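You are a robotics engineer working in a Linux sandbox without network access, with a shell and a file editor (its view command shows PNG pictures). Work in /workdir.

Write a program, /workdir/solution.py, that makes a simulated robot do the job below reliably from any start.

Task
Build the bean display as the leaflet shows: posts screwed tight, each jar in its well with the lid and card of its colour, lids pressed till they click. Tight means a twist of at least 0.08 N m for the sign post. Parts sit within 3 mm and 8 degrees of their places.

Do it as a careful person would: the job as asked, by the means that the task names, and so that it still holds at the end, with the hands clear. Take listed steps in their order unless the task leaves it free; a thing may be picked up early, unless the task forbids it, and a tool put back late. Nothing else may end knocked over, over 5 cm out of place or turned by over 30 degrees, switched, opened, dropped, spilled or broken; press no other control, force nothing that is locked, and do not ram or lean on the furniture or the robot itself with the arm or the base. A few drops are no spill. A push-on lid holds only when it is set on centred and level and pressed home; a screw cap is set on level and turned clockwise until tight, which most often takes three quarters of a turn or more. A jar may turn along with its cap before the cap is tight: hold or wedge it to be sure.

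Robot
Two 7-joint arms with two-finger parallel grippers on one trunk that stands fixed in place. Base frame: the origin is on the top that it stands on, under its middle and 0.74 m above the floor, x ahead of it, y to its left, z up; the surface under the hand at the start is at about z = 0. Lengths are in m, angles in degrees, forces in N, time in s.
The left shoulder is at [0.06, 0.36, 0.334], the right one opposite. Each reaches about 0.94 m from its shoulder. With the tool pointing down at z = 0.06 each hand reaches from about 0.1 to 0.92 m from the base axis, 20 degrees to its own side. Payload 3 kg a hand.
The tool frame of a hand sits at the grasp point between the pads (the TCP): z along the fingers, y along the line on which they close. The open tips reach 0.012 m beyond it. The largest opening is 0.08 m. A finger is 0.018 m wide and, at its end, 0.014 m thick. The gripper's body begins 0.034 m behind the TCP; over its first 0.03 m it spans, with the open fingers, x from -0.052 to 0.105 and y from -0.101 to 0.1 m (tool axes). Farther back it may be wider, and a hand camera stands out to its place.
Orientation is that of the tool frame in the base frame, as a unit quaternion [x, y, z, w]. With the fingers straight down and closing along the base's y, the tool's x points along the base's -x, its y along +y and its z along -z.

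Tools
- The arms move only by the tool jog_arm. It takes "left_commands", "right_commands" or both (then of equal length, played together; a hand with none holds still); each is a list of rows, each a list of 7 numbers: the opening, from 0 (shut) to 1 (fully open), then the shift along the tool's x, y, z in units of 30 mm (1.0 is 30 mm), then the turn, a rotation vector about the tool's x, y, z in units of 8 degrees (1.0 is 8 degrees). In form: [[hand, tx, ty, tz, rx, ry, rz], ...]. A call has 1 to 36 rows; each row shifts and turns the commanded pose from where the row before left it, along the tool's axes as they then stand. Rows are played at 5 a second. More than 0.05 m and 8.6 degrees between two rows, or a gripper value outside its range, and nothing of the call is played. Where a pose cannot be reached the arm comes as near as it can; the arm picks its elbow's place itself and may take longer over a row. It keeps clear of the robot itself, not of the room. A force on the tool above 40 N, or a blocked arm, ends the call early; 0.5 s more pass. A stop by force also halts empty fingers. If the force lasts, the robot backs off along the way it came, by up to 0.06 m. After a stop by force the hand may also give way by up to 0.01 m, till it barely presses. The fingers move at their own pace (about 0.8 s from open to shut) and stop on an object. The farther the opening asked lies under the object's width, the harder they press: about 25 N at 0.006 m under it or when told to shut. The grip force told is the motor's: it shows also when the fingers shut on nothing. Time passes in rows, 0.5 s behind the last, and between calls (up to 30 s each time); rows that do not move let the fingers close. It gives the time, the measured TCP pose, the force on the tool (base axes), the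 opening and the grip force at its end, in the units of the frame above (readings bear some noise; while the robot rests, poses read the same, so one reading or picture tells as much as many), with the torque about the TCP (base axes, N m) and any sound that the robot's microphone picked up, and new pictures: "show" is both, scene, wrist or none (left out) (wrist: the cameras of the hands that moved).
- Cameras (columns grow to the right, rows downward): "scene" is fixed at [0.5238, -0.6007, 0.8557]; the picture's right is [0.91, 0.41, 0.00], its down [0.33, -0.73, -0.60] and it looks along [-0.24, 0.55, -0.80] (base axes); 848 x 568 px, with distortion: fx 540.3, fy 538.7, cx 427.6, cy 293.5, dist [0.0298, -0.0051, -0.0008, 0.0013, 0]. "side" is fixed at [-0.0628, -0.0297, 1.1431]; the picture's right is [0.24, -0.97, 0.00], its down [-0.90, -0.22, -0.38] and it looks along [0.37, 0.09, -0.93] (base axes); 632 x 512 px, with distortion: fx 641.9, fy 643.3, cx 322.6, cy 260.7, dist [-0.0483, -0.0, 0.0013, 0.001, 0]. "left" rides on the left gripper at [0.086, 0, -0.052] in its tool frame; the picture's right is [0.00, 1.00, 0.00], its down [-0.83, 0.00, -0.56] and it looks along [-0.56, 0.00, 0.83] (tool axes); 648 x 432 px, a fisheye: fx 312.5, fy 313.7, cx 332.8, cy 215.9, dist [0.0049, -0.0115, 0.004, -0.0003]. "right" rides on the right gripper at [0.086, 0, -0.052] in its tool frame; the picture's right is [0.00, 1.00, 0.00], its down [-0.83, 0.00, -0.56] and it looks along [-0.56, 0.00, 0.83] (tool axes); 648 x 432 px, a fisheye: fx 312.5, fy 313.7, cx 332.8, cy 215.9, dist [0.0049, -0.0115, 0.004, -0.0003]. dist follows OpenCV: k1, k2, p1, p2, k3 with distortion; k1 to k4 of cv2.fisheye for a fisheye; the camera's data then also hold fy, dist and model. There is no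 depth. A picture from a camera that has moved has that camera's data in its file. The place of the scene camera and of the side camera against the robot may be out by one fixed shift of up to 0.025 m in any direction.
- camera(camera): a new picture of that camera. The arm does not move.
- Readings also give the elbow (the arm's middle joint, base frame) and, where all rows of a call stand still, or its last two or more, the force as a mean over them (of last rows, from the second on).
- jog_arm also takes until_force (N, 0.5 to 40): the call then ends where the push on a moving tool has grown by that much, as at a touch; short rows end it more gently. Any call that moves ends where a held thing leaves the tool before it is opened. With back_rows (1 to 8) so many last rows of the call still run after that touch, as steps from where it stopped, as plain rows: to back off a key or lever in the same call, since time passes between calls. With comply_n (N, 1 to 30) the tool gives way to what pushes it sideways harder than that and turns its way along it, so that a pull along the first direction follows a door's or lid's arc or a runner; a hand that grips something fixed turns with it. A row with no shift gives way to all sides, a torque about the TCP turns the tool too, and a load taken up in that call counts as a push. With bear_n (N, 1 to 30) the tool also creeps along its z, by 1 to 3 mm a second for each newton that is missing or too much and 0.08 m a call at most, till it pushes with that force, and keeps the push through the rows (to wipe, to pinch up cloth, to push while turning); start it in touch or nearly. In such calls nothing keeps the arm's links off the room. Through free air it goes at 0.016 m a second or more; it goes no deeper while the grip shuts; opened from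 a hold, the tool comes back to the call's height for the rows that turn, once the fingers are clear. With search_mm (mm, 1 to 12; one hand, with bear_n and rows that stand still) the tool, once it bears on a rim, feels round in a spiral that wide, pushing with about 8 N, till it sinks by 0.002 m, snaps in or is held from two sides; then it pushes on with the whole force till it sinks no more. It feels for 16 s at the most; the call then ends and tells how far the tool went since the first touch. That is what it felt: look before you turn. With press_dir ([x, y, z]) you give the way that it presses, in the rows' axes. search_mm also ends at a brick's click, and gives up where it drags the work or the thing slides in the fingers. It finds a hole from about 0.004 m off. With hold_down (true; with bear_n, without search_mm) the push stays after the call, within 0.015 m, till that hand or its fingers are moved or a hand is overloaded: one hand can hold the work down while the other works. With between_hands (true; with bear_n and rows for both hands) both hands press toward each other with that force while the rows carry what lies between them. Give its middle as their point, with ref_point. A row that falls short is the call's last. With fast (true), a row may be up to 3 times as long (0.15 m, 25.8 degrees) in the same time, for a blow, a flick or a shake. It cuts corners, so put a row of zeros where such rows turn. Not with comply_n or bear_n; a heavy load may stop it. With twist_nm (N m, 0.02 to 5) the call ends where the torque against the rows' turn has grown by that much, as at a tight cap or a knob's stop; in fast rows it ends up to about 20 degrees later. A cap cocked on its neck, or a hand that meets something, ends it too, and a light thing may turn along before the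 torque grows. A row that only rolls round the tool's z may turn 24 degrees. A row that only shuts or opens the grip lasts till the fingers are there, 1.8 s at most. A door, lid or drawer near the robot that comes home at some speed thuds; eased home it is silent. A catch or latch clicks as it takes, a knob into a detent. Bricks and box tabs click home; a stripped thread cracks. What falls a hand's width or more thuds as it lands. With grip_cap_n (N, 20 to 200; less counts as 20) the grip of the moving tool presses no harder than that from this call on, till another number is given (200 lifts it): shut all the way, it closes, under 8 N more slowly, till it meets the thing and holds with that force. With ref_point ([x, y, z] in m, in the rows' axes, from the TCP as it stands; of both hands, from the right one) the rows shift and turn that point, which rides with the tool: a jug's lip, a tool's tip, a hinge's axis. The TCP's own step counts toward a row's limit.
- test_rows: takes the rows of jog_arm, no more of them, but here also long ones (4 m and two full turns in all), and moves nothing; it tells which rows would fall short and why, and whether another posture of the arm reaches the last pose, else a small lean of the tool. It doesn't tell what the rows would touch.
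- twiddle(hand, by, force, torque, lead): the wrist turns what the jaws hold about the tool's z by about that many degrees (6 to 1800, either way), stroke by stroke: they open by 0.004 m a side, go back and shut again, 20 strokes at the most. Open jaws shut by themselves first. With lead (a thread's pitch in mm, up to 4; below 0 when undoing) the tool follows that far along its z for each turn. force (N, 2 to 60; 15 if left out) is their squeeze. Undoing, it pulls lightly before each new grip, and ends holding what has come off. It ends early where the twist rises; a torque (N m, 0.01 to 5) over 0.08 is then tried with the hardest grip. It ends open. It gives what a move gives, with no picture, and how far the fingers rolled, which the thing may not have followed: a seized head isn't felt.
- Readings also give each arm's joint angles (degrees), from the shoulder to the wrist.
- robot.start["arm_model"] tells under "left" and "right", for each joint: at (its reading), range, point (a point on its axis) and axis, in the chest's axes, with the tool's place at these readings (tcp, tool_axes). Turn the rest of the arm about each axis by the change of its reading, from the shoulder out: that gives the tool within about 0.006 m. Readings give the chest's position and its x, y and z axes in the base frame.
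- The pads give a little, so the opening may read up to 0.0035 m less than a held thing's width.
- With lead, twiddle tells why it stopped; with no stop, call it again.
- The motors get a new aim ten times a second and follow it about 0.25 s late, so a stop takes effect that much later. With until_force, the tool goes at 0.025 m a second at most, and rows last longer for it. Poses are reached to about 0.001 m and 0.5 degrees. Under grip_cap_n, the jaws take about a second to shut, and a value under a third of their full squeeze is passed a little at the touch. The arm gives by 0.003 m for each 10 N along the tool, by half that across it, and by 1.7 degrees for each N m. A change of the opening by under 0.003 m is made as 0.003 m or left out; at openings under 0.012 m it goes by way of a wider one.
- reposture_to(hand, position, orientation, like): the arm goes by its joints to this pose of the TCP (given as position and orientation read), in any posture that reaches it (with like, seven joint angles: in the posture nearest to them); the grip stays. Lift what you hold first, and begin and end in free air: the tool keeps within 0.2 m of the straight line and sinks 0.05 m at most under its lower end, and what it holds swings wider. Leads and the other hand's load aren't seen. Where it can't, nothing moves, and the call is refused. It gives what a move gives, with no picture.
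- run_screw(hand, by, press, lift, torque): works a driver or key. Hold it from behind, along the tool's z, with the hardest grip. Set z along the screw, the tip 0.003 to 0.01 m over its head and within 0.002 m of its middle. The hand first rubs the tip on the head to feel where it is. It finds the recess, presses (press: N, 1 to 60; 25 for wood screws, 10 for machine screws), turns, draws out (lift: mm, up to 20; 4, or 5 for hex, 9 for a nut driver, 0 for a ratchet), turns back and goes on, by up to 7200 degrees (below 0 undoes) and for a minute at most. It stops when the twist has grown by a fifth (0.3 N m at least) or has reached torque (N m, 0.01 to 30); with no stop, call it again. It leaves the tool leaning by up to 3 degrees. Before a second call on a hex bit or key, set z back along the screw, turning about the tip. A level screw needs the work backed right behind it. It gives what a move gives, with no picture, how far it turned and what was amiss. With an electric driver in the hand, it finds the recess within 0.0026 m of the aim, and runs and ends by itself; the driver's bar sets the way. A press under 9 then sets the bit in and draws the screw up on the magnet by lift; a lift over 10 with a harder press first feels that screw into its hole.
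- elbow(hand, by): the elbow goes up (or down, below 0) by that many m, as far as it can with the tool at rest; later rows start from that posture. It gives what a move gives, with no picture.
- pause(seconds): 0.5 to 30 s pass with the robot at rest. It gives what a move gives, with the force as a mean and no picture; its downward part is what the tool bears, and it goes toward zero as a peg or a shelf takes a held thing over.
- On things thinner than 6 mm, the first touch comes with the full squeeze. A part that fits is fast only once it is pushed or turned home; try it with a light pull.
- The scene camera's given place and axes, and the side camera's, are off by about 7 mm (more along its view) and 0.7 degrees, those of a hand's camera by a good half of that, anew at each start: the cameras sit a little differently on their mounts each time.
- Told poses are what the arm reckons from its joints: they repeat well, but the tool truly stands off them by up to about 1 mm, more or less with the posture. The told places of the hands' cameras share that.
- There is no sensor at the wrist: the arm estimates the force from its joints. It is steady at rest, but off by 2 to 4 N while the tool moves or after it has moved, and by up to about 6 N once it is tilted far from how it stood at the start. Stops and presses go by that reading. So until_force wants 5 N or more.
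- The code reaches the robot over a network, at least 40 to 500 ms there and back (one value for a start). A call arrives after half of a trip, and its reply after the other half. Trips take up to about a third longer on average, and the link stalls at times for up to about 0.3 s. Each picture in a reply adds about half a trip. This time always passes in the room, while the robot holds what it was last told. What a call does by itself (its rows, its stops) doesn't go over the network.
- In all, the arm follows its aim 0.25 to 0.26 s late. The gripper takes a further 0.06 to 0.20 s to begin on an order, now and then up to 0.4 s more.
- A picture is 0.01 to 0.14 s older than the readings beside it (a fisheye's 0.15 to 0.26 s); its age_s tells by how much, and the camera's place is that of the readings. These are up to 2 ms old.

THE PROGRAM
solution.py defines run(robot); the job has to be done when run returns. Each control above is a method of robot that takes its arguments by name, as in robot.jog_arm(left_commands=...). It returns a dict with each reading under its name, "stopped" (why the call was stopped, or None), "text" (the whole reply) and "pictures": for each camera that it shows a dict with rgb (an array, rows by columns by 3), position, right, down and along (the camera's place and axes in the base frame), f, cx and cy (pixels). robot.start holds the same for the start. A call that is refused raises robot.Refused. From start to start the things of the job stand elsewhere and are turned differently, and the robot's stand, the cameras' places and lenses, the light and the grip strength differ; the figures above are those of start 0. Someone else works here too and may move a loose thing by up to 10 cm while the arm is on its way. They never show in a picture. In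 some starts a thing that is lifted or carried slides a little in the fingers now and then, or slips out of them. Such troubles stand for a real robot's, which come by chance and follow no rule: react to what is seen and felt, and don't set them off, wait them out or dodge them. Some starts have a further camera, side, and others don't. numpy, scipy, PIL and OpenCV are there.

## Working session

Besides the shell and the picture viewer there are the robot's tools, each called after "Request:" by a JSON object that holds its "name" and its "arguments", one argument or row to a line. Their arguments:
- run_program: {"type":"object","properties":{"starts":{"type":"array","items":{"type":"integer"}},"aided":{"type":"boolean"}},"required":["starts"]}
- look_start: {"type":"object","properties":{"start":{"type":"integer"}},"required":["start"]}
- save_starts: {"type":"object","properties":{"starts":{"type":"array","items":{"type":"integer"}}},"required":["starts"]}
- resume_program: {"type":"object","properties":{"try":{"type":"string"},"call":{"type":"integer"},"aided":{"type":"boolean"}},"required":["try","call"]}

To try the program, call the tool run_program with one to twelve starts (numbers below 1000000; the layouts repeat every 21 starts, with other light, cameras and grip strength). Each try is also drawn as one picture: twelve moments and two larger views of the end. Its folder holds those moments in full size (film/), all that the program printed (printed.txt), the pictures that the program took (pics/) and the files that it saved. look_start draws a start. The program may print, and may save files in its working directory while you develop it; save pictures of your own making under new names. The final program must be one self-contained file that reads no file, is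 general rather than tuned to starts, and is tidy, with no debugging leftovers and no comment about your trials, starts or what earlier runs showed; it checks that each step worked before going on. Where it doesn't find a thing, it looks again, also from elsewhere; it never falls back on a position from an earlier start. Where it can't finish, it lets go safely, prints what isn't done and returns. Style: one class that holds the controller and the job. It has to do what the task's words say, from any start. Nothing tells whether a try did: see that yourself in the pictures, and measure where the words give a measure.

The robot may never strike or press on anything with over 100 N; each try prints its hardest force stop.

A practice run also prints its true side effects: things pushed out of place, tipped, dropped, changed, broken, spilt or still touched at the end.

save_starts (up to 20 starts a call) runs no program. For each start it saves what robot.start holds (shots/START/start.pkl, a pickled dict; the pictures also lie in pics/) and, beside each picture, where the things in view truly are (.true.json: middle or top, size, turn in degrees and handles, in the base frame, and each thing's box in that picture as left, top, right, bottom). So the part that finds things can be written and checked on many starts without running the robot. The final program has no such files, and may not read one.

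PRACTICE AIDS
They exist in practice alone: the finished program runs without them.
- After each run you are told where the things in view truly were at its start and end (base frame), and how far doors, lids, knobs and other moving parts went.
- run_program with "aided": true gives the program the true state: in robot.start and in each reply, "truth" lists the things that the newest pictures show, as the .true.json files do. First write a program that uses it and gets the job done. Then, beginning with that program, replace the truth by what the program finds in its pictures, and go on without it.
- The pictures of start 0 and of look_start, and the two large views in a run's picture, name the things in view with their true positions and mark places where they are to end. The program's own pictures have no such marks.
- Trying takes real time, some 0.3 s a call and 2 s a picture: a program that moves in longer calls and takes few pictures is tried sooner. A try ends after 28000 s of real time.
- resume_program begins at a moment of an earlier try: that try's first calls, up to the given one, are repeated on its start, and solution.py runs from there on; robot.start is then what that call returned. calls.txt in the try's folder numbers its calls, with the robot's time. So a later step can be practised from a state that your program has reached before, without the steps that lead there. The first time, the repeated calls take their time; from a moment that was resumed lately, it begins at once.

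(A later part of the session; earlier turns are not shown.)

```bash
cd /workdir; cat dev/p7_job.py; cat dev/p9_run.py
```

```text
    # ------------------------------------------------------------------------ a card that lies flat

    def course_to_edge(self, start, turn, solids):
        """The shifts and turns, in small steps, that take a flat card over roomy table to the edge behind the robot.

        A long course ends short of the edge, for another look.
        """
        grid = np.moveaxis(np.mgrid[0:0.8:0.01, -0.55:0.4:0.01, :1], 0, -1)[:, :, 0]
        grid += [self.table.edge + 2 * CARD_HALF[2] - JUT - FACE, self.base.p[1], start[2]]
        room = gap_to(solids[1:] + FEET + NOOKS, grid.reshape(-1, 1, 3), np.zeros(1), 0.13).reshape(grid.shape[:2])
        effort = 1 + (0.07 / np.maximum(room, 0.02)) ** 4
        ahead = np.where(grid[..., 0] == grid[0, 0, 0], effort, np.inf)
        for _ in range(200):
            ahead = np.minimum.reduce([ahead, *(minimum_filter(ahead, size) + length * effort
                                                for size, length in (((1, 3), 1), ((3, 1), 1), (3, 1.41)))])
        cells = np.moveaxis(np.indices(room.shape), 0, -1).reshape(-1, 2)
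        way = [np.linalg.norm(grid - start, axis=-1).argmin()]
        while cells[way[-1], 0] > 0:
            way.append(np.where(np.abs(cells - cells[way[-1]]).max(1) == 1, ahead.ravel(), np.inf).argmin())
        way = way[1:] or way
        points, turning = grid.reshape(-1, 3)[way], int(abs(turn) / 8)
        spot = np.argmax(np.minimum(room.ravel()[way], 0.05 + points[:, 0] / 2))
        points = np.vstack([start, np.repeat(points, 1 + turning * (np.arange(len(way)) == spot), 0)])
        points = points[:-4] if len(points) > 14 else points
        return points - start, turn * np.clip((np.arange(len(points)) - spot) / (turning + 1), 0, 1)

    def headway(self, hand, q, p, R, solids, planning):
        """For each posture, through how many of its row of poses it gets clear and at ease, and at what cost."""
        arm, balls = self.arms[hand], hand_balls(hand, HANDLING["face"].width)
        going, steps, cost = np.arange(len(q)), np.zeros(len(q), int), np.zeros(len(q))
        while len(going) and (step := steps.max()) < p.shape[1]:
            q, reached = solve_arm(arm, q, p[going, step], R[going, step], 4, ease=False)
            gap = np.minimum(self.hand_gap(balls, p[going, step], R[going, step], solids[1:]),
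                             self.arm_gap(hand, q, solids, not planning))
            reached &= ((gap > 0.001 + 0.002 * planning) & (q[:, 3] < DRAG_ELBOW - 3 * planning)
                        & (strain(arm, q) < MOST_STRAIN - 0.3 * planning))
            going, q = going[reached], q[reached]
            steps[going] += 1
            cost[going] += strain(arm, q) + 2 * np.clip(1 - gap[reached] / 0.03, 0, 1)
        return steps, cost

    def stroke(self, face, shifts, turns, solids):
        """The stance from which the fingertips can follow a course farthest, with the tool's poses along it."""
        ways = list(itertools.product(grips_for("face", DRAG_PITCHES), ROUND))
        p, R = map(np.array, zip(*(tool_at(face, grip, turn + turns) for grip, turn in ways)))
        p, stances = p + shifts, []
        for hand, arm in self.arms.items():
            for seeds in seed_postures(arm, hand, p[:, 0], R[:, 0]).swapaxes(0, 1):
                below = solve_arm(arm, seeds, p[:, 0], R[:, 0])[0]
                above, reached = solve_arm(arm, below, p[:, 0] + RISE * UP, R[:, 0], 12, ease=False)
                steps, cost = self.headway(hand, below, p, R, solids, planning=True)
                cost = cost / 8 - steps * (1 - self.distaste(hand, above) / 4)
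                stances += [Record(hand=hand, grip=ways[i][0], turn=ways[i][1], above=above[i], cost=cost[i],
                                   p=p[i, 1:steps[i]], R=R[i, 1:steps[i]]) for i in np.flatnonzero(
                    reached & (steps > 1) & (self.arm_gap(hand, above, solids, False) > 0.01))]
        if not stances:
            raise RuntimeError("a card lies flat where it cannot be slid away")
        return min(stances, key=lambda stance: stance.cost + stance.grip.cost / 2)

    def rub(self, stance, face, solids):
        """Presses the fingertips on the face under them and follows a stroke, till they stick or sink off it."""
        hand, bare = stance.hand, self.pose(stance.hand)[0] - (face.p[2] + 0.001) * UP
        self.move(hand, bare - 0.002 * UP, step=0.0012, until_force=6)
        floor = max(bare[2], self.pose(hand)[0][2] - 0.004)
        for first in range(0, len(stance.p), 4):
            p, R = stance.p[first:first + 4], stance.R[first:first + 4]
            self.set_push(hand, DRAG_FORCE)
            steps = self.headway(hand, self.joints(hand)[None], p[None], R[None], solids, planning=False)[0][0]
            end = np.r_[p[steps - 1, :2], self.pose(hand)[0][2]]
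            stuck = not steps or end[2] < floor or self.move(hand, end, R[steps - 1], 0.003, until_force=12)["stopped"]
            if stuck:
                self.balked[hand].append(stance.above)
            if stuck or steps < len(p):
                break

    def shove(self, card):
        """Drags a fallen card by its face toward the table's edge, which it is to reach with its top ahead."""
        highest, solids = middle_of(card)[2] + np.abs(card.R[2]) @ CARD_HALF, self.solids([card])
        face = part("face", np.r_[(card.p + FACE * card.R[:, 2])[:2], highest])
        stance = self.stroke(face, *self.course_to_edge(face.p, 180 - bearing(card.R) % 360, solids), solids)
        hand, offset = stance.hand, face.p - card.p
        self.set_opening(hand, stance.grip.width)
        if not self.travel(hand, stance.above):
            return self.balked[hand].append(stance.above)
        if self.confirms([self.look(hand)], card) and self.descend(altered(face, p=card.p + offset), stance):
            start, axes = self.pose(hand)
            self.rub(stance, face, solids)
            turned = spin(UP, heading(self.pose(hand)[1] @ axes.T))
            card.p, card.R = np.r_[self.pose(hand)[0][:2], start[2]] + turned @ (card.p - start), turned @ card.R
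            self.set_push(hand, 0)
            self.rise(hand, "face")
        if is_propped(card) or not self.confirms([self.look(hand)], card) or card.match < 0.7:
            self.relocate(card)

    def salvage(self, card):
        """Slides a fallen card part way over the table's edge; returns a plan to take it by its faces, or None."""
        self.relocate(card)
        for _ in range(25):
            top = card.p + 2 * CARD_HALF[2] * card.R[:, 2]
            if abs(self.table.edge - JUT - top[0]) < 0.003 and card.R[0, 2] < -0.98:
                break
            self.shove(card)
        else:
            return None
        solids, site = self.solids([card]), next(site for site in self.open_sites("card") if site.colour == card.colour)
        grips = [grip for grip in grips_for("card", PITCHES[:4]) if not is_shallow(card, grip)]
        plans = (self.plan(tipped_up(card), seat, solids, grips, SCOOP_PLAY)
                 for seat in [site, *self.spare_sites(card, site, solids)])
        return next(filter(None, plans), None)

    # ------------------------------------------------------------------------------------- the job

    def lay_out(self):
        """The sites of all the parts, in the leaflet's order."""
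        def site(kind, colour, host, x, y, z):
            return altered(part(kind, self.base.p + self.base.R @ [x, y, z], self.base.R, colour),
                           host=host, thing=None, tight=False)

        stations, ends, floor = list(zip(self.order, STATIONS)), (HOLE_Y, -HOLE_Y), BASE_TOP - WELL_DEPTH
        posts = [site("post", None, self.base, HOLE_X, y, BASE_TOP) for y in ends]
        jars = [site("jar", colour, self.base, WELL_X, y, floor) for colour, y in stations]
        lids = [site("lid", jar.colour, jar, WELL_X, y, floor + JAR_HEIGHT - LID_DEPTH)
                for jar, y in zip(jars, STATIONS)]
        cards = [site("card", colour, self.base, SLOT_X, y, BASE_TOP - SLOT_DEPTH) for colour, y in stations]
        finials = [site("finial", None, post, HOLE_X, y, BASE_TOP + WOOD + PIN - FINIAL_DEPTH)
                   for post, y in zip(posts, ends)]
        self.sites = [*posts, *jars, *lids, *cards, site("sign", None, self.base, HOLE_X, 0, BASE_TOP + WOOD), *finials]

    def open_sites(self, kind):
        return [site for site in self.sites if site.kind == kind and site.thing is None]

    def parts_for(self, site):
        """The parts that may go to a site: of its colour, not yet built in, and with no other in the way."""
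        return [thing for thing in self.all_of(site.kind) if thing.colour == site.colour
                and not any(other.thing is thing for other in self.sites)
                and all(other is thing and not thing.parked for other in self.standing_on(site))]

    def built_before(self, kind, shift):
        """The solids that the display will have when a kind's turn comes, if the base is shifted so."""
        built = [self.base, *(site for site in self.sites if site.kind in STEPS[:STEPS.index(kind)])]
        return [piece for site in built for piece in bulk_of(altered(site, p=site.p + shift))]

    def clear_ahead(self, shift):
        """Moves parts that the growing display would hem in to open table."""
        for kind in ("lid", "sign", "finial"):
            gone = [thing for thing in self.things if thing.kind in STEPS[:STEPS.index(kind)]]
            for thing in self.all_of(kind):
                later = self.solids(gone + [thing]) + self.built_before(kind, shift)
                site = next(site for site in self.sites if (site.kind, site.colour) == (kind, thing.colour))
                if not any(self.easiest_stance(thing, grips, later)
                           for grips in (grips_for(kind)[:3], grips_for(kind)[3:])):
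                    for _ in range(3):
                        plan = self.relay(thing, altered(site, p=site.p + shift), self.solids([thing]), later)
                        if plan is None or self.carry_out(thing, plan):
                            break

    def slides(self, host, point, length):
        """The shifts of the rack or the base that take a point away from the robot, and how cramped each leaves it."""
        shifts, balls = length * spin(UP, [0, 30, -30, 55, -55]) @ off_robot(point), balls_of(host.kind)
        others = self.bulks([thing for thing in self.things if root(thing) is host])
        room = gap_to(others, (host.p + shifts)[:, None] + balls[:, :3] @ host.R.T, balls[:, 3], 0.008)
        return shifts, 1 - room / 0.008

    def drag(self, hand, host, shift):
        """Slides the rack or the base, which the fingers have hold of."""
        start = self.pose(hand)[0]
        self.move(hand, self.aim[hand][0] + shift, step=0.004, until_force=24 if host is self.base else 14)
        self.displace(host, host.p + (self.pose(hand)[0] - start) * [1, 1, 0], host.R)

    def slot_cost(self, slot, shift):
        """How hard it would be to put a card in its slot, with some room to spare, if the base were shifted so."""
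        shift = shift - 0.003 * off_robot(slot.p)
        solids = self.solids(self.things) + self.built_before("card", shift)
        for grips in (grips_for("card")[:20], grips_for("card")[20:]):
            costs = [stance.cost + stance.grip.cost for hand in HANDS
                     for stance in self.putting_stances(hand, altered(slot, p=slot.p + shift), grips, solids)]
            if costs:
                return min(costs)
        return np.inf

    def slide_base(self, jar, shift):
        """Slides the empty base, with the fingers in a jar's well."""
        stances = [stance for hand in HANDS for stance in self.stances(
            hand, altered(jar, kind="well"), grips_for("well")[:1], 0, self.solids([self.base]))]
        for stance in sorted(stances, key=lambda stance: stance.cost):
            if self.travel(stance.hand, stance.above):
                self.set_opening(stance.hand, HANDLING["well"].width)
                if self.track_base(self.look(stance.hand)) and self.descend(altered(jar, kind="well"), stance):
                    self.drag(stance.hand, self.base, shift)
                    self.rise(stance.hand, "well")
                return self.refind_base()

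    def make_room(self):
        """Slides the base off where the robot itself keeps the hands from a slot, and clears its surroundings."""
        still, origin, slots = np.zeros(3), self.base.p, self.open_sites("card")
        for jar, slot in 2 * list(zip(self.open_sites("jar"), slots)):
            length = min(SHIFT, MOST_SHIFT - np.linalg.norm(self.base.p - origin))
            if length > 0.01 and self.slot_cost(slot, still) > AWKWARD_SLOT:
                shifts, cramped = self.slides(self.base, slot.p, length)
                costs = cramped + [max(self.slot_cost(other, shift) for other in slots) for shift in shifts]
                self.clear_ahead(shifts[costs.argmin()])
                self.slide_base(jar, shifts[costs.argmin()])
        self.clear_ahead(still)

    def slide_rack(self):
        """Where the robot itself keeps the hands from a card, slides the rack off by another card."""
        pairs = [(card, site) for site in self.open_sites("card") for card in self.parts_for(site)]
        stuck = [card for card, site in pairs if not (
            self.plan(card, site, self.solids([card])) or self.relay(card, site, *2 * [self.solids([card])]))]
        handles = [(card, self.easiest_stance(card, grips_for("card"), self.solids([card])))
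                   for card, _ in pairs if stuck and card.host is stuck[0].host]
        for card, stance in sorted((pair for pair in handles if pair[1]), key=lambda pair: pair[1].cost):
            if self.reach(card, stance):
                hand, opening = stance.hand, self.opening[stance.hand]
                self.set_opening(hand, 0, rows=2)
                shifts, cramped = self.slides(card.host, stuck[0].p, SHIFT)
                self.drag(hand, card.host, shifts[cramped.argmin()])
                self.set_opening(hand, opening, rows=2)
                self.rise(hand, "card")
                return

    def choose(self, sites):
        """The part to move next and its plan. The hardest goes first, while there are free seats for a relay."""
        plans = [[(thing, plan) for thing in self.parts_for(site)
                  if (plan := self.plan(thing, site, self.solids([thing])))] for site in sites]
        least = [min((plan.cost for _, plan in pairs), default=np.inf) for pairs in plans]
        for i in np.argsort(least)[::-1]:
            for thing in self.parts_for(sites[i]) if least[i] > AWKWARD_PLAN else ():
                solids = self.solids([thing])
                plan = self.relay(thing, sites[i], solids, solids, least[i] - 1, is_fallen(thing) and not plans[i])
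                if plan:
                    return thing, plan
        direct = [pair for pairs in plans for pair in pairs]

        def cost(pair):
            thing, plan = pair
            rivals = [other for rival, other in direct if rival is not thing and other.site is not plan.site]
            rest = min((other.cost for other in rivals), default=50) if thing.colour is None else -2 * plan.cost
            return plan.cost + rest - 100 * (root(thing) is self.base)

        return min(direct, key=cost, default=(None, None))

    def stow(self, hand, plan):
        """Puts the held thing back, or else down wherever its grip allows."""
        thing = self.held[hand]
        places = [(thing.origin, plan)] if lean(thing.origin.R) < 3 else []
        spares = self.spare_sites(thing, plan.site, self.solids(), is_fallen(thing.origin))
        places += [(spare, None) for spare in spares]
        return any(self.holds(hand, thing.kind) and self.put(hand, *place) for place in places)

    def carry_out(self, thing, plan):
        """Takes a thing to the plan's site; where that fails, puts it down or finds out where it now is."""
        hand = plan.hand
        if self.reach(thing, plan) and self.take(thing, plan) and self.put(hand, plan.site, plan.put):
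            return True
        if self.held[hand] is not None and self.stow(hand, plan):
            self.balked[hand].append(plan.above)
            return False
        if self.held[hand] is not None:
            if self.holds(hand, thing.kind):
                raise RuntimeError(f"a {thing.kind} could be neither seated nor put down")
            self.in_hands()
            self.held[hand], thing.p = None, thing.p * [1, 1, 0]
        self.relocate(thing)
        return False

    def fell_in(self, thing, plan):
        """Whether a thing that got away has dropped into its seat; if so, the hand goes back over it.

        That is not enough for a lid, which is pressed on while it is held.
        """
        self.stance = plan.put
        return thing.kind != "lid" and is_in(thing, plan.site) and self.travel(plan.hand, plan.put.above)

    def tighten(self, post, site):
        """Grips a post that stands in its hole from straight above, and screws it tight."""
        for _ in range(3):
            stance = not site.tight and self.easiest_stance(post, grips_for("post")[:1], self.solids([post]))
            if stance and self.reach(post, stance):
                site.tight = self.screw(stance.hand)
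                self.rise(stance.hand, "post")
                self.track_base(self.look(stance.hand))
        if not site.tight:
            raise RuntimeError("a post could not be screwed tight")

    def finish(self, thing, site, hand):
        """Checks a part that was just let go on its site, and screws or presses it home; whether it is."""
        views = self.observe(hand, [thing])
        seen = views and self.sight_askew(views, thing, hand, site)
        if not views:
            self.refind_base()
        if not (seen and seen.match > 0.45 and seen.cover > 0.15):
            self.relocate(thing)
            seen, views = thing, []
        if not is_in(seen, site):
            thing.p, thing.R = seen.p, seen.R
            return False
        if site.kind == "post":
            self.tighten(thing, site)
        if site.kind == "card":
            home, high = (self.sight(views, altered(thing, p=site.p + lift * UP), sliding(thing, 0.001), 0.002)
                          for lift in (0, CARD_SLIDE))
            if seen.p[2] > site.p[2] + 0.0015 or support(home) < support(high) + 5:
                return self.travel(hand, self.stance.above) and self.press_home(hand, thing)
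        return True

    def do_step(self, kind):
        """Builds in all the parts of one kind."""
        for _ in range(14):
            sites = self.open_sites(kind)
            thing, plan = self.choose(sites)
            fallen = next(filter(is_fallen, self.all_of(kind)), None)
            if kind == "card" and fallen and not plan:
                thing, plan = fallen, self.salvage(fallen)
            if not plan:
                break
            seated = self.carry_out(thing, plan) or self.fell_in(thing, plan)
            if seated and any(plan.site is site for site in sites) and self.finish(thing, plan.site, plan.hand):
                plan.site.thing = thing
        if self.open_sites(kind):
            raise RuntimeError(f"no way was found to seat each {kind}")

    def assemble(self):
        for kind in STEPS:
            if kind == "card":
                self.slide_rack()
            self.do_step(kind)

    def withdraw(self):
        """Sets down what a hand still holds, and takes both hands away from the work."""
        for hand, thing in self.held.items():
            if thing is not None:
                for site in [thing.origin, *self.spare_sites(thing, None, self.solids())]:
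                    stances = self.putting_stances(hand, site, [thing.grip], self.solids())
                    if stances and self.travel(hand, stances[0].above):
                        break
                self.move(hand, self.aim[hand][0] * [1, 1, 0], step=0.01, until_force=7)
                self.let_go(hand)
        for hand in 2 * HANDS:
            self.give_way(hand, self.joints(self.mate(hand)))

    def build(self):
        try:
            self.survey()
            self.lay_out()
            self.make_room()
            self.assemble()
            print("The display is built.")
        except (RuntimeError, self.robot.Refused) as trouble:
            undone = [f"{site.colour or 'a'} {site.kind}" for site in self.sites if site.thing is None]
            print(f"Stopped, as {trouble}. Not built in: {', '.join(undone) or 'all parts'}.")
        self.withdraw()


def run(robot):
    BeanDisplay(robot).build()
```

```bash
cd /workdir; cat dev/p5_plan.py; cat dev/fake.py; cat dev/rcases.py; cat dev/cl.sh; cat dev/ev.sh; cat dev/res.sh
```

```text
    # ------------------------------------------------------------------------------------ planning

    def distaste(self, hand, q):
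        """The added cost of postures that are like those from which the hand has failed."""
        return sum(6 * np.exp(-((q - tried) ** 2).sum(1) / 40 ** 2) for tried in self.balked[hand])

    def stances(self, hand, thing, grips, play, solids):
        """For each of some equally wide grips, the easiest way, if any, for a hand to come straight down to a thing."""
        how, arm = HANDLING[thing.kind], self.arms[hand]
        p, R = (np.concatenate(column) for column in zip(*(tool_at(thing, grip, how.turns) for grip in grips)))
        rise = (how.depth + RISE) * UP
        balls = hand_balls(hand, max(grips[0].width + play, NARROWEST))
        lowest = (R[:, 2] @ balls[:, :3].T - balls[:, 3]).min(1) + p[:, 2]
        clear, cost = np.flatnonzero((lowest > 0) | (p[:, 0] < self.table.edge)), np.zeros(len(p))
        centres = balls[:, :3] @ np.swapaxes(R[clear], 1, 2) + p[clear, None]
        near = [body for body in solids + FEET if distance_to(body, p[0]) < 0.25]
        for body in sorted(near, key=lambda body: distance_to(body, p[0])):
            gap = np.min([gap_to([body], centres + share * rise, balls[:, 3], 0.02)
                          for share in (0, 0.15, 0.4, 0.7, 1)], 0)
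            cost[clear] += 3 * (1 - gap / 0.02) ** 4 * (body is not self.table)
            clear, centres = clear[gap > 0.001], centres[gap > 0.001]
            if not len(clear):
                return []
        p, R = p[clear], R[clear]
        above, effort = self.postures_for(hand, p + rise, R, solids)
        below, reached = solve_arm(arm, above, p, R, 12, ease=False)
        reached &= self.arm_gap(hand, below, solids, False) > 0
        middle = middle_of(thing)
        unseen = hidden(middle, p + rise + R @ CAMERA_AT, [body for body in near if distance_to(body, middle) > 0.005])
        cost = (cost[clear] + np.where(reached, (effort + strain(arm, below)) / 2, np.inf) + unseen
                + np.linalg.norm(above - self.joints(hand), axis=1) / 500 + self.distaste(hand, above))
        best = {clear[i] // len(how.turns): i for i in np.argsort(-cost) if np.isfinite(cost[i])}
        return [Record(hand=hand, grip=grips[number], turn=how.turns[clear[i] % len(how.turns)], above=above[i],
                       below=below[i], play=play, cost=cost[i]) for number, i in best.items()]

    def putting_stances(self, hand, site, grips, solids):
        released = altered(site, p=site.p + CARD_SLIDE * (site.kind == "card") * UP)
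        return self.stances(hand, released, grips, RELEASE_PLAY, solids)

    def plan(self, thing, site, solids, choice=None, play=None):
        """The best stance from which to take a thing so that it can also be put on a site, or None."""
        play, plans = play or APPROACH_PLAY / (1 + (root(thing) is self.base)), []
        for grips in batches(choice or grips_for(thing.kind) + (rescue_grips(thing.kind) if is_fallen(thing) else [])):
            for hand in HANDS if all(plan.cost > 2 * min(grips[0].cost, 2.5) + 2 for plan in plans) else ():
                takes = self.stances(hand, thing, grips, play, solids + bulk_of(thing))
                puts = takes and self.putting_stances(hand, site, [take.grip for take in takes], solids)
                plans += [altered(take, cost=take.grip.cost + take.cost + put.cost, site=site, put=put)
                          for take in takes for put in puts if put.grip is take.grip]
        return min(plans, key=lambda plan: plan.cost + 2 * is_shallow(thing, plan.grip), default=None)

    def easiest_stance(self, thing, grips, solids):
        """The best stance of either hand from which to grip a thing where it is, or None."""
        stances = [stance for hand in HANDS
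                   for stance in self.stances(hand, thing, grips, APPROACH_PLAY, solids + bulk_of(thing))]
        return min(stances, key=lambda stance: stance.cost + stance.grip.cost, default=None)

    def standing_on(self, site):
        return [thing for thing in self.all_of(site.kind) if np.linalg.norm(thing.p - site.p) < 0.012]

    def open_spots(self, thing, R, solids, count):
        """The roomiest sites on the table for a thing that is turned so."""
        spots = np.mgrid[0.12:0.56:0.02, -0.48:0.49:0.02, :1].reshape(3, -1).T + self.base.p * EY
        balls, pattern = balls_of(thing.kind), laid(thing, np.zeros(3), R)
        room = gap_to(solids[1:] + FEET, spots[:, None] + pattern.p + balls[:, :3] @ R.T, balls[:, 3], 0.09)
        chosen = []
        for i in np.argsort(0.1 * np.linalg.norm(spots - [0.38, self.base.p[1], 0], axis=1) - room):
            if room[i] > 0.015 and len(chosen) < count and all(np.linalg.norm(spots[i] - p) > 0.1 for p in chosen):
                chosen.append(spots[i])
        return [part(thing.kind, p + pattern.p, R, thing.colour) for p in chosen]

    def spare_sites(self, thing, site, solids, lying=False):
        """Where a thing can be put down meanwhile: a card or a post in a free seat, others on open table.

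        The sites on which it would lie, if it may, come last.
        """
        if thing.kind in ("card", "post"):
            spares = [altered(other) for other in self.sites + self.berths
                      if other.kind == thing.kind and other is not site and not self.standing_on(other)]
        else:
            spares = self.open_spots(thing, midway([thing], thing.R[:, 1])[1], solids, 5)
        for turn in (0, 180, 90, 270, 45, 225, 135, 315) if lying and thing.kind != "card" else ():
            spares += self.open_spots(thing, spin(UP, turn) @ spin(EY, 90), solids, 2)
        return spares

    def relay(self, thing, site, solids, later, limit=np.inf, lying=False):
        """A plan that takes a thing to a spare site from which, among the later solids, it can go on."""
        for spare in self.spare_sites(thing, site, solids + later[1:], lying):
            plan = self.plan(thing, spare, solids)
            onward = plan and plan.cost < limit and (
                self.plan(spare, site, later) or is_fallen(spare) and self.relay(spare, site, later, later))
            if onward and onward.cost < limit:
                return plan
        return None
from off import *
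class Fake:
    class Refused(Exception): pass
    def __init__(s,st):
        s.start=pickle.load(open(f'/workdir/shots/{st}/start.pkl','rb'))
def world(st):
    b=BeanDisplay(Fake(st));T=truths(st)
    sg=[t for t in T if t[0]=='sign'][0][2]
    b.base=part('base',[0.255 if sg[0]>.34 else .205,0.03-0.05*round((0.03-sg[1])/.05),0]);b.things=[b.base]
    lids=list(COLOURS)
    for k,c,p,yaw in T:
        if k=='post':
            d=spin(UP,yaw)@EX
            b.things+=[part('post',np.r_[p[:2],.018]),part('post',np.r_[p[:2],.018]+.06*d)]
        elif k=='lid': b.things.append(part(k,p*[1,1,0],colour=lids.pop()))
        elif k=='card': b.things.append(part(k,np.r_[p[:2],.005],spin(UP,yaw+90),c))
        elif k=='sign': b.things.append(part(k,p*[1,1,0],spin(UP,yaw+90)))
        else: b.things.append(part(k,p*[1,1,0],colour=c))
    posts, cards = b.all_of("post"), b.all_of("card")
    b.things += [part("holder", *midway(posts, posts[0].p - posts[1].p)),part("rack", *midway(cards, sum(card.R[:, 1] for card in cards))),part('leaflet',[b.base.p[0]+.245,b.base.p[1],0])]
    for t in posts: t.host=b.all_of('holder')[0]
    for t in cards: t.host=b.all_of('rack')[0]
    b.surveyed=True;b.order=list(COLOURS)
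    return b,T
def steps(b):
    for t,y in zip(b.all_of('post'),(HOLE_Y,-HOLE_Y)): yield t,b.site('post',None,HOLE_X,y,BASE_TOP)
    for k,x,z in (('jar',WELL_X,BASE_TOP-WELL_DEPTH),('lid',WELL_X,BASE_TOP-WELL_DEPTH+JAR_HEIGHT-LID_DEPTH),('card',SLOT_X,BASE_TOP-SLOT_DEPTH)):
        for c,y in zip(b.order,STATIONS): yield [t for t in b.all_of(k) if t.colour==c][0],b.site(k,c,x,y,z)
    yield b.all_of('sign')[0],b.site('sign',None,HOLE_X,0,BASE_TOP+WOOD)
    for t,y in zip(b.all_of('finial'),(HOLE_Y,-HOLE_Y)): yield t,b.site('finial',None,HOLE_X,y,BASE_TOP+WOOD+PIN-FINIAL_DEPTH)
def pitch_of(g): return round(np.degrees(np.arcsin(-g.R[0,2])))

def state(run,name):
    n,d=pickle.load(open(f'/workdir/runs/{run}/ck_{name}.pkl','rb'))
    b=BeanDisplay.__new__(BeanDisplay);b.__dict__.update(d);b.random=np.random.default_rng(0);return b
def one(b,k,c): return [t for t in b.all_of(k) if t.colour==c][0]
from rtest import *
import main
old=main.openness
def op(views,thing,solids):
    print('   votes',[round(old([v],thing,solids),2) for v in views]);return old(views,thing,solids)
main.openness=op
import re
def cases(run):
    L=open(f'/workdir/runs/{run}/log.txt').read().split('\n');out=[]
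    for i,l in enumerate(L):
        if l.startswith('   RELOCATE') and 'STOW' in L[i-1]:
            w=l.split()[1:];out.append((run,int(re.search(r'#(\d+)',L[i+1] if '#' in L[i+1] else L[i+2]).group(1))-1,w[-1],w[0] if len(w)>1 else None))
    return out
if __name__=='__main__':
  for run in sys.argv[2:]:
    for c in cases(run):
        if c[2] in sys.argv[1].split(','): replay(*c)
#!/bin/bash
grep -v "confirms .* m0\.[0-3]\|track_base\|review\|^  File\|^    [a-z]" runs/$1/log.txt | sed 's/(the readings are from after the stop)//; s/jog_arm [a-z]* stopped in//; s/([a-z]* hand)://; s/the force on the tool//' | cut -c1-150
#!/bin/bash
# notable events of runs
for d in "$@"; do echo "## $d"; awk '/== /{split($0,a,"== ");split(a[2],b," \\[");cur=b[1]} /STOW|RELOCATE|FOUND|FAILED|FALSE|NOT SEEN|REFUSED|REFIND|lower False|press_home False|Error|heard (thud|crack|knock)|above 40|blocked|exceeded/{print cur":"substr($0,1,130)} /(take_aim|seen_in|finish) v/{s=$0;sub(/.* d\[/,"",s);sub(/\].*/,"",s);split(s,v," ");if(v[1]^2+v[2]^2+v[3]^2>12)print cur":"substr($0,6,120)}' runs/$d/log.txt | uniq; done
#!/bin/bash
# res.sh run ckptname exp.py : builds solution.py with the checkpoint embedded
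cd /workdir; dev/build.sh $3
python3 - <<P
import base64,zlib,pickle
raw=open('runs/$1/ck_$2.pkl','rb').read()
open('solution.py','a').write('\nSTATE=%r\n'%base64.b64encode(zlib.compress(raw)).decode())
print('resume at call',pickle.loads(raw)[0])
P
```

```bash
cd /workdir; ls runs | tail -12; ls runs/053_start125 | head -30; dev/cl.sh runs/053_start125 | tail -30; cat runs/053_start125/printed.txt | tail -5
```

```text
052_start111
052_start113
053_start122
053_start123
053_start124
053_start125
053_start126
053_start127
053_start128
053_start129
053_start130
053_start131
calls.txt
ck_124.pkl
ck_152.pkl
ck_186.pkl
ck_215.pkl
ck_245.pkl
ck_54.pkl
ck_88.pkl
ck_survey.pkl
data.pkl
film
film.png
log.txt
more_0060.pkl
pics
printed.txt
solution.py
RuntimeError: no way was found to seat each jar
64 pics; 272 calls; cpu 118 clock 751.6 MB 315grep: runs/runs/053_start125/log.txt: No such file or directory
```

```bash
cd /workdir; dev/cl.sh 053_start125 | tail -30; cat dev/rtest.py; cat dev/off.py; cat dev/show.py; cat dev/mpic.py
```

```text
      #42 take_aim v2 m0.97 c1.69 d[-0.5  0.1 -1.2] r0.3 lean0.3
   [177]  row 6  FORCE [258.7 -94.7  70.1] [ 0.1 -1.8 -1.4]
   [178]  row 12  it sank and bears again, or is held from two sides [259.2 -95.   57.3] [ 1.  -0.1 -1.2]
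       {'clock': 554.5, 'the right tool went since the first touch': [0.0003, -0.0003, -0.0128]}
   [180] bear 8 {'search_mm': 3} sank -12.8 went [  0.5  -0.3 -12.8] F [ 1.1  0.  -0.5]
   [180] lower True off [ 0.1 -0.6 -0.8] F [ 1.1  0.  -0.5] w 0.051
      #44 seen_in v2 m0.99 c1.50 d[-0.  -0.2  0.6] r0.0 lean0.2
      #46 finish v2 m0.97 c2.00 d[-0.   0.4 -0.4] r0.7 lean0.7
-- ckpt 186 == green jar [306.2 512.7   0. ] -> [258.9  72.2  14. ] left pitch -15 grip [ 0.  0. 43.] cost 1.7 t=565 cpu=85
      #47 confirms green jar m1.00 c1.00 d[0.4 0.4 0. ] r[0. 0. 0.]
      #49 take_aim v2 m0.90 c1.76 d[-0.6 -0.1 -0.8] r0.6 lean0.7
   [209] lower True off [-0.2 -0.4 -0.8] F [1.3 2.9 3.5] w 0.0505
      #51 seen_in v2 m0.93 c1.58 d[-0.1  0.6 -0.1] r0.2 lean0.4
      #53 finish v2 m0.81 c1.50 d[-0.1 -0.4 -1. ] r0.1 lean0.1
-- ckpt 215 == red jar [113.5 158.3   0. ] -> [259.2 155.6  14. ] right pitch 0 grip [ 0.  0. 43.] cost 1.7 t=622 cpu=89
   RELOCATE red jar
   FOUND [29.2 60.4  0. ] lean 0.0 0.0
   CARRY_OUT FAILED
-- ckpt 245 == red jar [142.7 218.8   0. ] -> [259.2 155.6  14. ] right pitch 0 grip [ 0.  0. 43.] cost 2.6 t=682 cpu=98
      #58 confirms red jar m1.00 c1.00 d[-0.2  0.3  0. ] r[0. 0. 0.]
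   [254]  row 11  the held thing left the tool [142.  218.6 112. ] [ 0.4  0.3 -0.8]
   STOW
   RELOCATE red jar
   FOUND [-80.5  95.9  25.4] lean 90.0 0.0
   CARRY_OUT FAILED
Traceback (most recent call last):
RuntimeError: no way was found to seat each jar
"""rtest.py RUN first_shot kind colour: replays recognise on the logged views"""
from fake import *
HALF={'post':.072,'jar':.031,'lid':.0075,'card':.023,'sign':.0225,'finial':.013}
def setup(run):
    D=raw(run);S=D['shots'];b=state(run,'survey');b.mount=D['mount'];b.grey=D['grey']
    def view(i):
        s=S[i];b.readings=s['read'];pic={**s['pic'],'rgb':cv2.imdecode(s['pic']['rgb'],1)}
        b.things=pickle.loads(s['things']);b.base=b.things[0];b.held={h:None for h in HANDS}
        b.stand=lambda *a,**k:{'pictures':{s['cam']:pic}}
        v=b.look(s['cam']);v.truth=s['truth'];return v
    return b,view
def report(t,V):
    c=t.p+t.R[:,2]*HALF[t.kind];T=[u for v in V[-2:] for u in v.truth if u['name'].split()[-1]==t.kind]
    u=min(T,key=lambda u:np.linalg.norm(u['centre']-c),default=None)
    return f"{t.kind} c{(c*1000).round()} lean {lean(t.R):.0f} axis {t.R[:,2]}"+(f" TRUE d{((u['centre']-c)*1000).round(1)} tilt {u['tilt']}" if u else '')
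def replay(run,first,kind,colour=None,n=6,idx=None,plan=True):
    b,view=setup(run);V=[]
    for i in range(first,first+n):
        V.append(view(i))
        if len(V)<2: continue
        C=[t for t in b.all_of(kind) if t.colour==colour];t=C[idx] if idx is not None else max(C,key=lambda t:(t.host is None)*t.p[2]);b.lay_out()
        t0=time.time();ok=b.recognise(V[-8:],t);print(run,len(V),ok,f'{time.time()-t0:.0f}s',report(t,V) if ok else '',flush=True)
        if ok:
            old=[(u,u.p) for u in b.things];t0=time.time();b.review(V,t);print('  review',f'{time.time()-t0:.0f}s',[report(u,V) for u,p in old if u.p is not p])
            return b,t,V
def showplan(b,t):
    for k in range(4):
        site=[s for s in b.sites if (s.kind,s.colour)==(t.kind,t.colour) and not b.standing_on(s)][0];t0=time.time();S=b.solids([t])
        pl=b.plan(t,site,S) or b.relay(t,site,S,S,lying=is_fallen(t))
        if not pl: print('  NO PLAN',f'{time.time()-t0:.0f}s');return
        R=pl.grip.R.T;print('  plan',pl.hand,f'pitch {np.degrees(np.arctan2(R[2,0],-R[2,2])):.0f} w{pl.grip.width} at',(-R@pl.grip.p*1000).round(),f'cost {pl.cost:.1f} ->',(pl.site.p*1000).round(),f'lean {lean(pl.site.R):.0f} {time.time()-t0:.0f}s',flush=True)
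        if pl.site is site: return
        settle(t,pl.site)
if __name__=='__main__':
    r=replay(sys.argv[1],int(sys.argv[2]),*sys.argv[3:])
    if r:
        for t in r[0].things:
            if t is r[1] or t.kind in STEPS and is_fallen(t): showplan(r[0],t)
import sys;sys.path.insert(0,'/workdir/dev')
from main import *
import pickle,glob,time
from truth import truth
from mont import mont
np.set_printoptions(precision=2,suppress=True,linewidth=200)
def mkview(s,mount=np.zeros(6),grey=None):
    pic=s['pic'];h=s['cam'];rd=s['read']
    rgb=pic['rgb'].astype(np.float32)
    if grey is None:
        c=rgb[20:280:4,80:570:4].reshape(-1,3)+1;grey=np.median(c/c[:,1:2],0)
    R=Rotation.from_matrix(np.array([pic['right'],pic['down'],pic['along']]).T).as_matrix()
    tp,tR=np.array(rd[h+'_position']),Rotation.from_quat(rd[h+'_orientation']).as_matrix()
    grey=grey.astype(np.float32)
    return Record(hand=h,rgb=pic['rgb'],p=pic['position']+R@mount[:3],R=R@turn_matrix(mount[3:]),told_p=pic['position'],told_R=R,lens=np.r_[pic['dist'][::-1],1],focal=np.array([pic['f'],pic['fy']]),centre=np.array([pic['cx'],pic['cy']]),maps=paint_maps(rgb/grey),solids=placed(hand_solids(rd[h+'_width']),tp,tR)+FEET+MAST,grey=grey)
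def draw(v,things,solids=[],scale=2,reach=2):
    im=cv2.resize(np.clip(v.rgb,0,255).astype(np.uint8),None,fx=scale,fy=scale,interpolation=cv2.INTER_CUBIC)
    for t in things:
        rows,n=showing(v,t,solids)
        if len(rows)<2: continue
        off,sure,_=find_edges(v,t,rows,reach)
        uv=project(v,OUTLINES[t.kind].point[rows]@t.R.T+t.p)
        for u,o,s in zip(uv,off,sure):
            cv2.circle(im,tuple((((u+.5)*scale-.5)*16).astype(int)),16,(0,255,255) if s>.4 and abs(o)<1.5 else (255,0,255),-1,cv2.LINE_AA,4)
    return im
def rec(kind,p,yaw=0,colour=None): return part(kind,p,spin(UP,yaw),colour)

def load(f):
    S=pickle.load(open(f,'rb'));V=[];greys={}
    for s in S:
        v=mkview(s,grey=greys.get(s['cam']));greys[s['cam']]=v.grey;v.tag=s['tag'];v.truth=s['truth'];V.append(v)
    return V
def calib(V,verbose=False):
    first=[v for v in V if v.tag in('first','survey 2')][0] if V[0].tag!='first' else V[0]
    base=find_bar([first],'base','wood',BASE_HALF,BASE_TOP);out=[]
    for h in HANDS:
        W=[v for v in V if v.hand==h]
        if not W: continue
        G=[fit([v],base,free(.02,.02,.02,2,2,3),(14,8,4,2.5,2),[]) for v in W]
        use=[(v,g) for v,g in zip(W,G) if g.match>.7 and g.cover>.6]
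        m,p,R=solve_mount(*zip(*use))
        for v in W: mounted(v,m)
        res=np.array([fit([v],Record(**{**vars(base),'p':p,'R':R}),free(.003,.003,.003,0,0,1),(3,2),[]).p-p for v,g in use])
        if verbose: print(h,len(use),m[:3]*1000,m[3:],'base',p*1000,heading(R).round(2),'res',res.std(0)*1000)
        out.append((p,R))
    base.p,base.R=np.mean([o[0] for o in out],0),out[0][1]
    return base
FILES=[f for f in sorted(glob.glob('/workdir/runs/00[78]_*/shots.pkl')) if int(f.split('start')[1].split('/')[0]) not in(2,6,7)]
NAMES={'house':'red','highland':'green','filter':'blue','valley':'yellow'}
def truths(st):
    out=[]
    for t in truth(st):
        k=t['name'].split()[-1];out.append((k,NAMES.get(t['name'].split()[0]),np.array(t['centre']),t['yaw']))
    return out
def startof(f): return int(f.split('start')[1].split('/')[0])
def crop(v,t,solids=[],size=None,px=230,z=.03):
    c=project(v,t.p+z*UP);d=np.linalg.norm(v.p-t.p);r=(size or .05)*312/d
    sc=px/(2*r);M=np.array([[sc,0,px/2-c[0]*sc],[0,sc,px/2-c[1]*sc]])
    im=cv2.warpAffine(np.clip(v.rgb*1.3,0,255).astype(np.uint8),M,(px,px),flags=cv2.INTER_CUBIC)
    rows,n=showing(v,t,solids)
    if len(rows)>1:
        off,sure,_=find_edges(v,t,rows,2.5);uv=project(v,OUTLINES[t.kind].point[rows]@t.R.T+t.p)
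        for u,o,s in zip(uv,off,sure):
            cv2.circle(im,tuple(((M@np.r_[u,1])*16).astype(int)),14,(0,255,255) if s>.4 and abs(o)<1.5 else (255,0,255),-1,cv2.LINE_AA,4)
    return im
def sheet(ims,cols=8,out='/workdir/dev/out/a.png'):
    while len(ims)%cols: ims.append(np.zeros_like(ims[0]))
    cv2.imwrite(out,np.vstack([np.hstack(ims[i:i+cols]) for i in range(0,len(ims),cols)])[...,::-1])
def raw(run):
    D=pickle.load(open(f'/workdir/runs/{run}/data.pkl','rb'))
    for f in sorted(glob.glob(f'/workdir/runs/{run}/more_*.pkl')): D['shots']+=pickle.load(open(f,'rb'))
    files=sorted(glob.glob(f'/workdir/runs/{run}/pics/*_left.png')+glob.glob(f'/workdir/runs/{run}/pics/*_right.png'),key=lambda f:int(f.split('/')[-1].split('_')[0]))
    for s,f in zip(D['shots'][::-1],files[::-1]):
        if s['pic']['rgb'] is None:
            assert f.endswith(s['cam']+'.png');s['pic']['rgb']=cv2.imencode('.bmp',cv2.imread(f)[...,::-1])[1]
    return D
def data(run):
    D=raw(run);V=[]
    for s in D['shots']:
        s['pic']['rgb']=cv2.imdecode(s['pic']['rgb'],1)
        v=mkview(s,D['mount'][s['cam']],D['grey'][s['cam']]);v.tag=s['tag'];v.truth=s['truth'];v.read=s['read'];v.things=pickle.loads(s['things']);v.held={h:None if i is None else v.things[i] for h,i in s['held'].items()};V.append(v)
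    return D,V
from off import *
# show.py run idx... : raw views with outline overlay of things near the hand
D,V=data(sys.argv[1]);ims=[]
for i in sys.argv[2:]:
    bare=i.endswith('r');v=V[int(i.rstrip('r'))]
    b=BeanDisplay.__new__(BeanDisplay);b.things=v.things;b.held={h:None for h in HANDS}
    im=cv2.resize(np.clip(v.rgb*1.15,0,255).astype(np.uint8),None,fx=1.25,fy=1.25,interpolation=cv2.INTER_CUBIC)
    for t in [] if bare else v.things:
        if t.kind in OUTLINES and np.linalg.norm(t.p-v.p)<.35:
            rows,n=showing(v,t,b.bulks([t]))
            if len(rows)>5:
                off,sure,_=find_edges(v,t,rows,2.5)
                for u,o,s in zip(project(v,OUTLINES[t.kind].point[rows]@t.R.T+t.p),off,sure):
                    cv2.circle(im,tuple((((u+.5)*1.25-.5)*16).astype(int)),10,(0,255,255) if s>.4 and abs(o)<1.5 else (255,0,255),-1,cv2.LINE_AA,4)
    cv2.putText(im,f'{i} call {v.tag} {v.hand}',(5,20),0,.6,(255,255,0),1);ims.append(im)
sheet(ims,min(2,len(ims)))
import sys,glob,cv2,numpy as np
run=sys.argv[1];ims=[]
for n in sys.argv[2:]:
    f=sorted(glob.glob(f'/workdir/runs/{run}/pics/{int(n):03d}_*.png'))[0];im=cv2.imread(f)
    cv2.putText(im,f.split('/')[-1],(5,18),0,.6,(0,255,255),2);ims.append(im)
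if len(ims)%2: ims.append(ims[0]*0)
cv2.imwrite('/workdir/dev/out/a.png',np.vstack([np.hstack(ims[i:i+2]) for i in range(0,len(ims),2)]))
```

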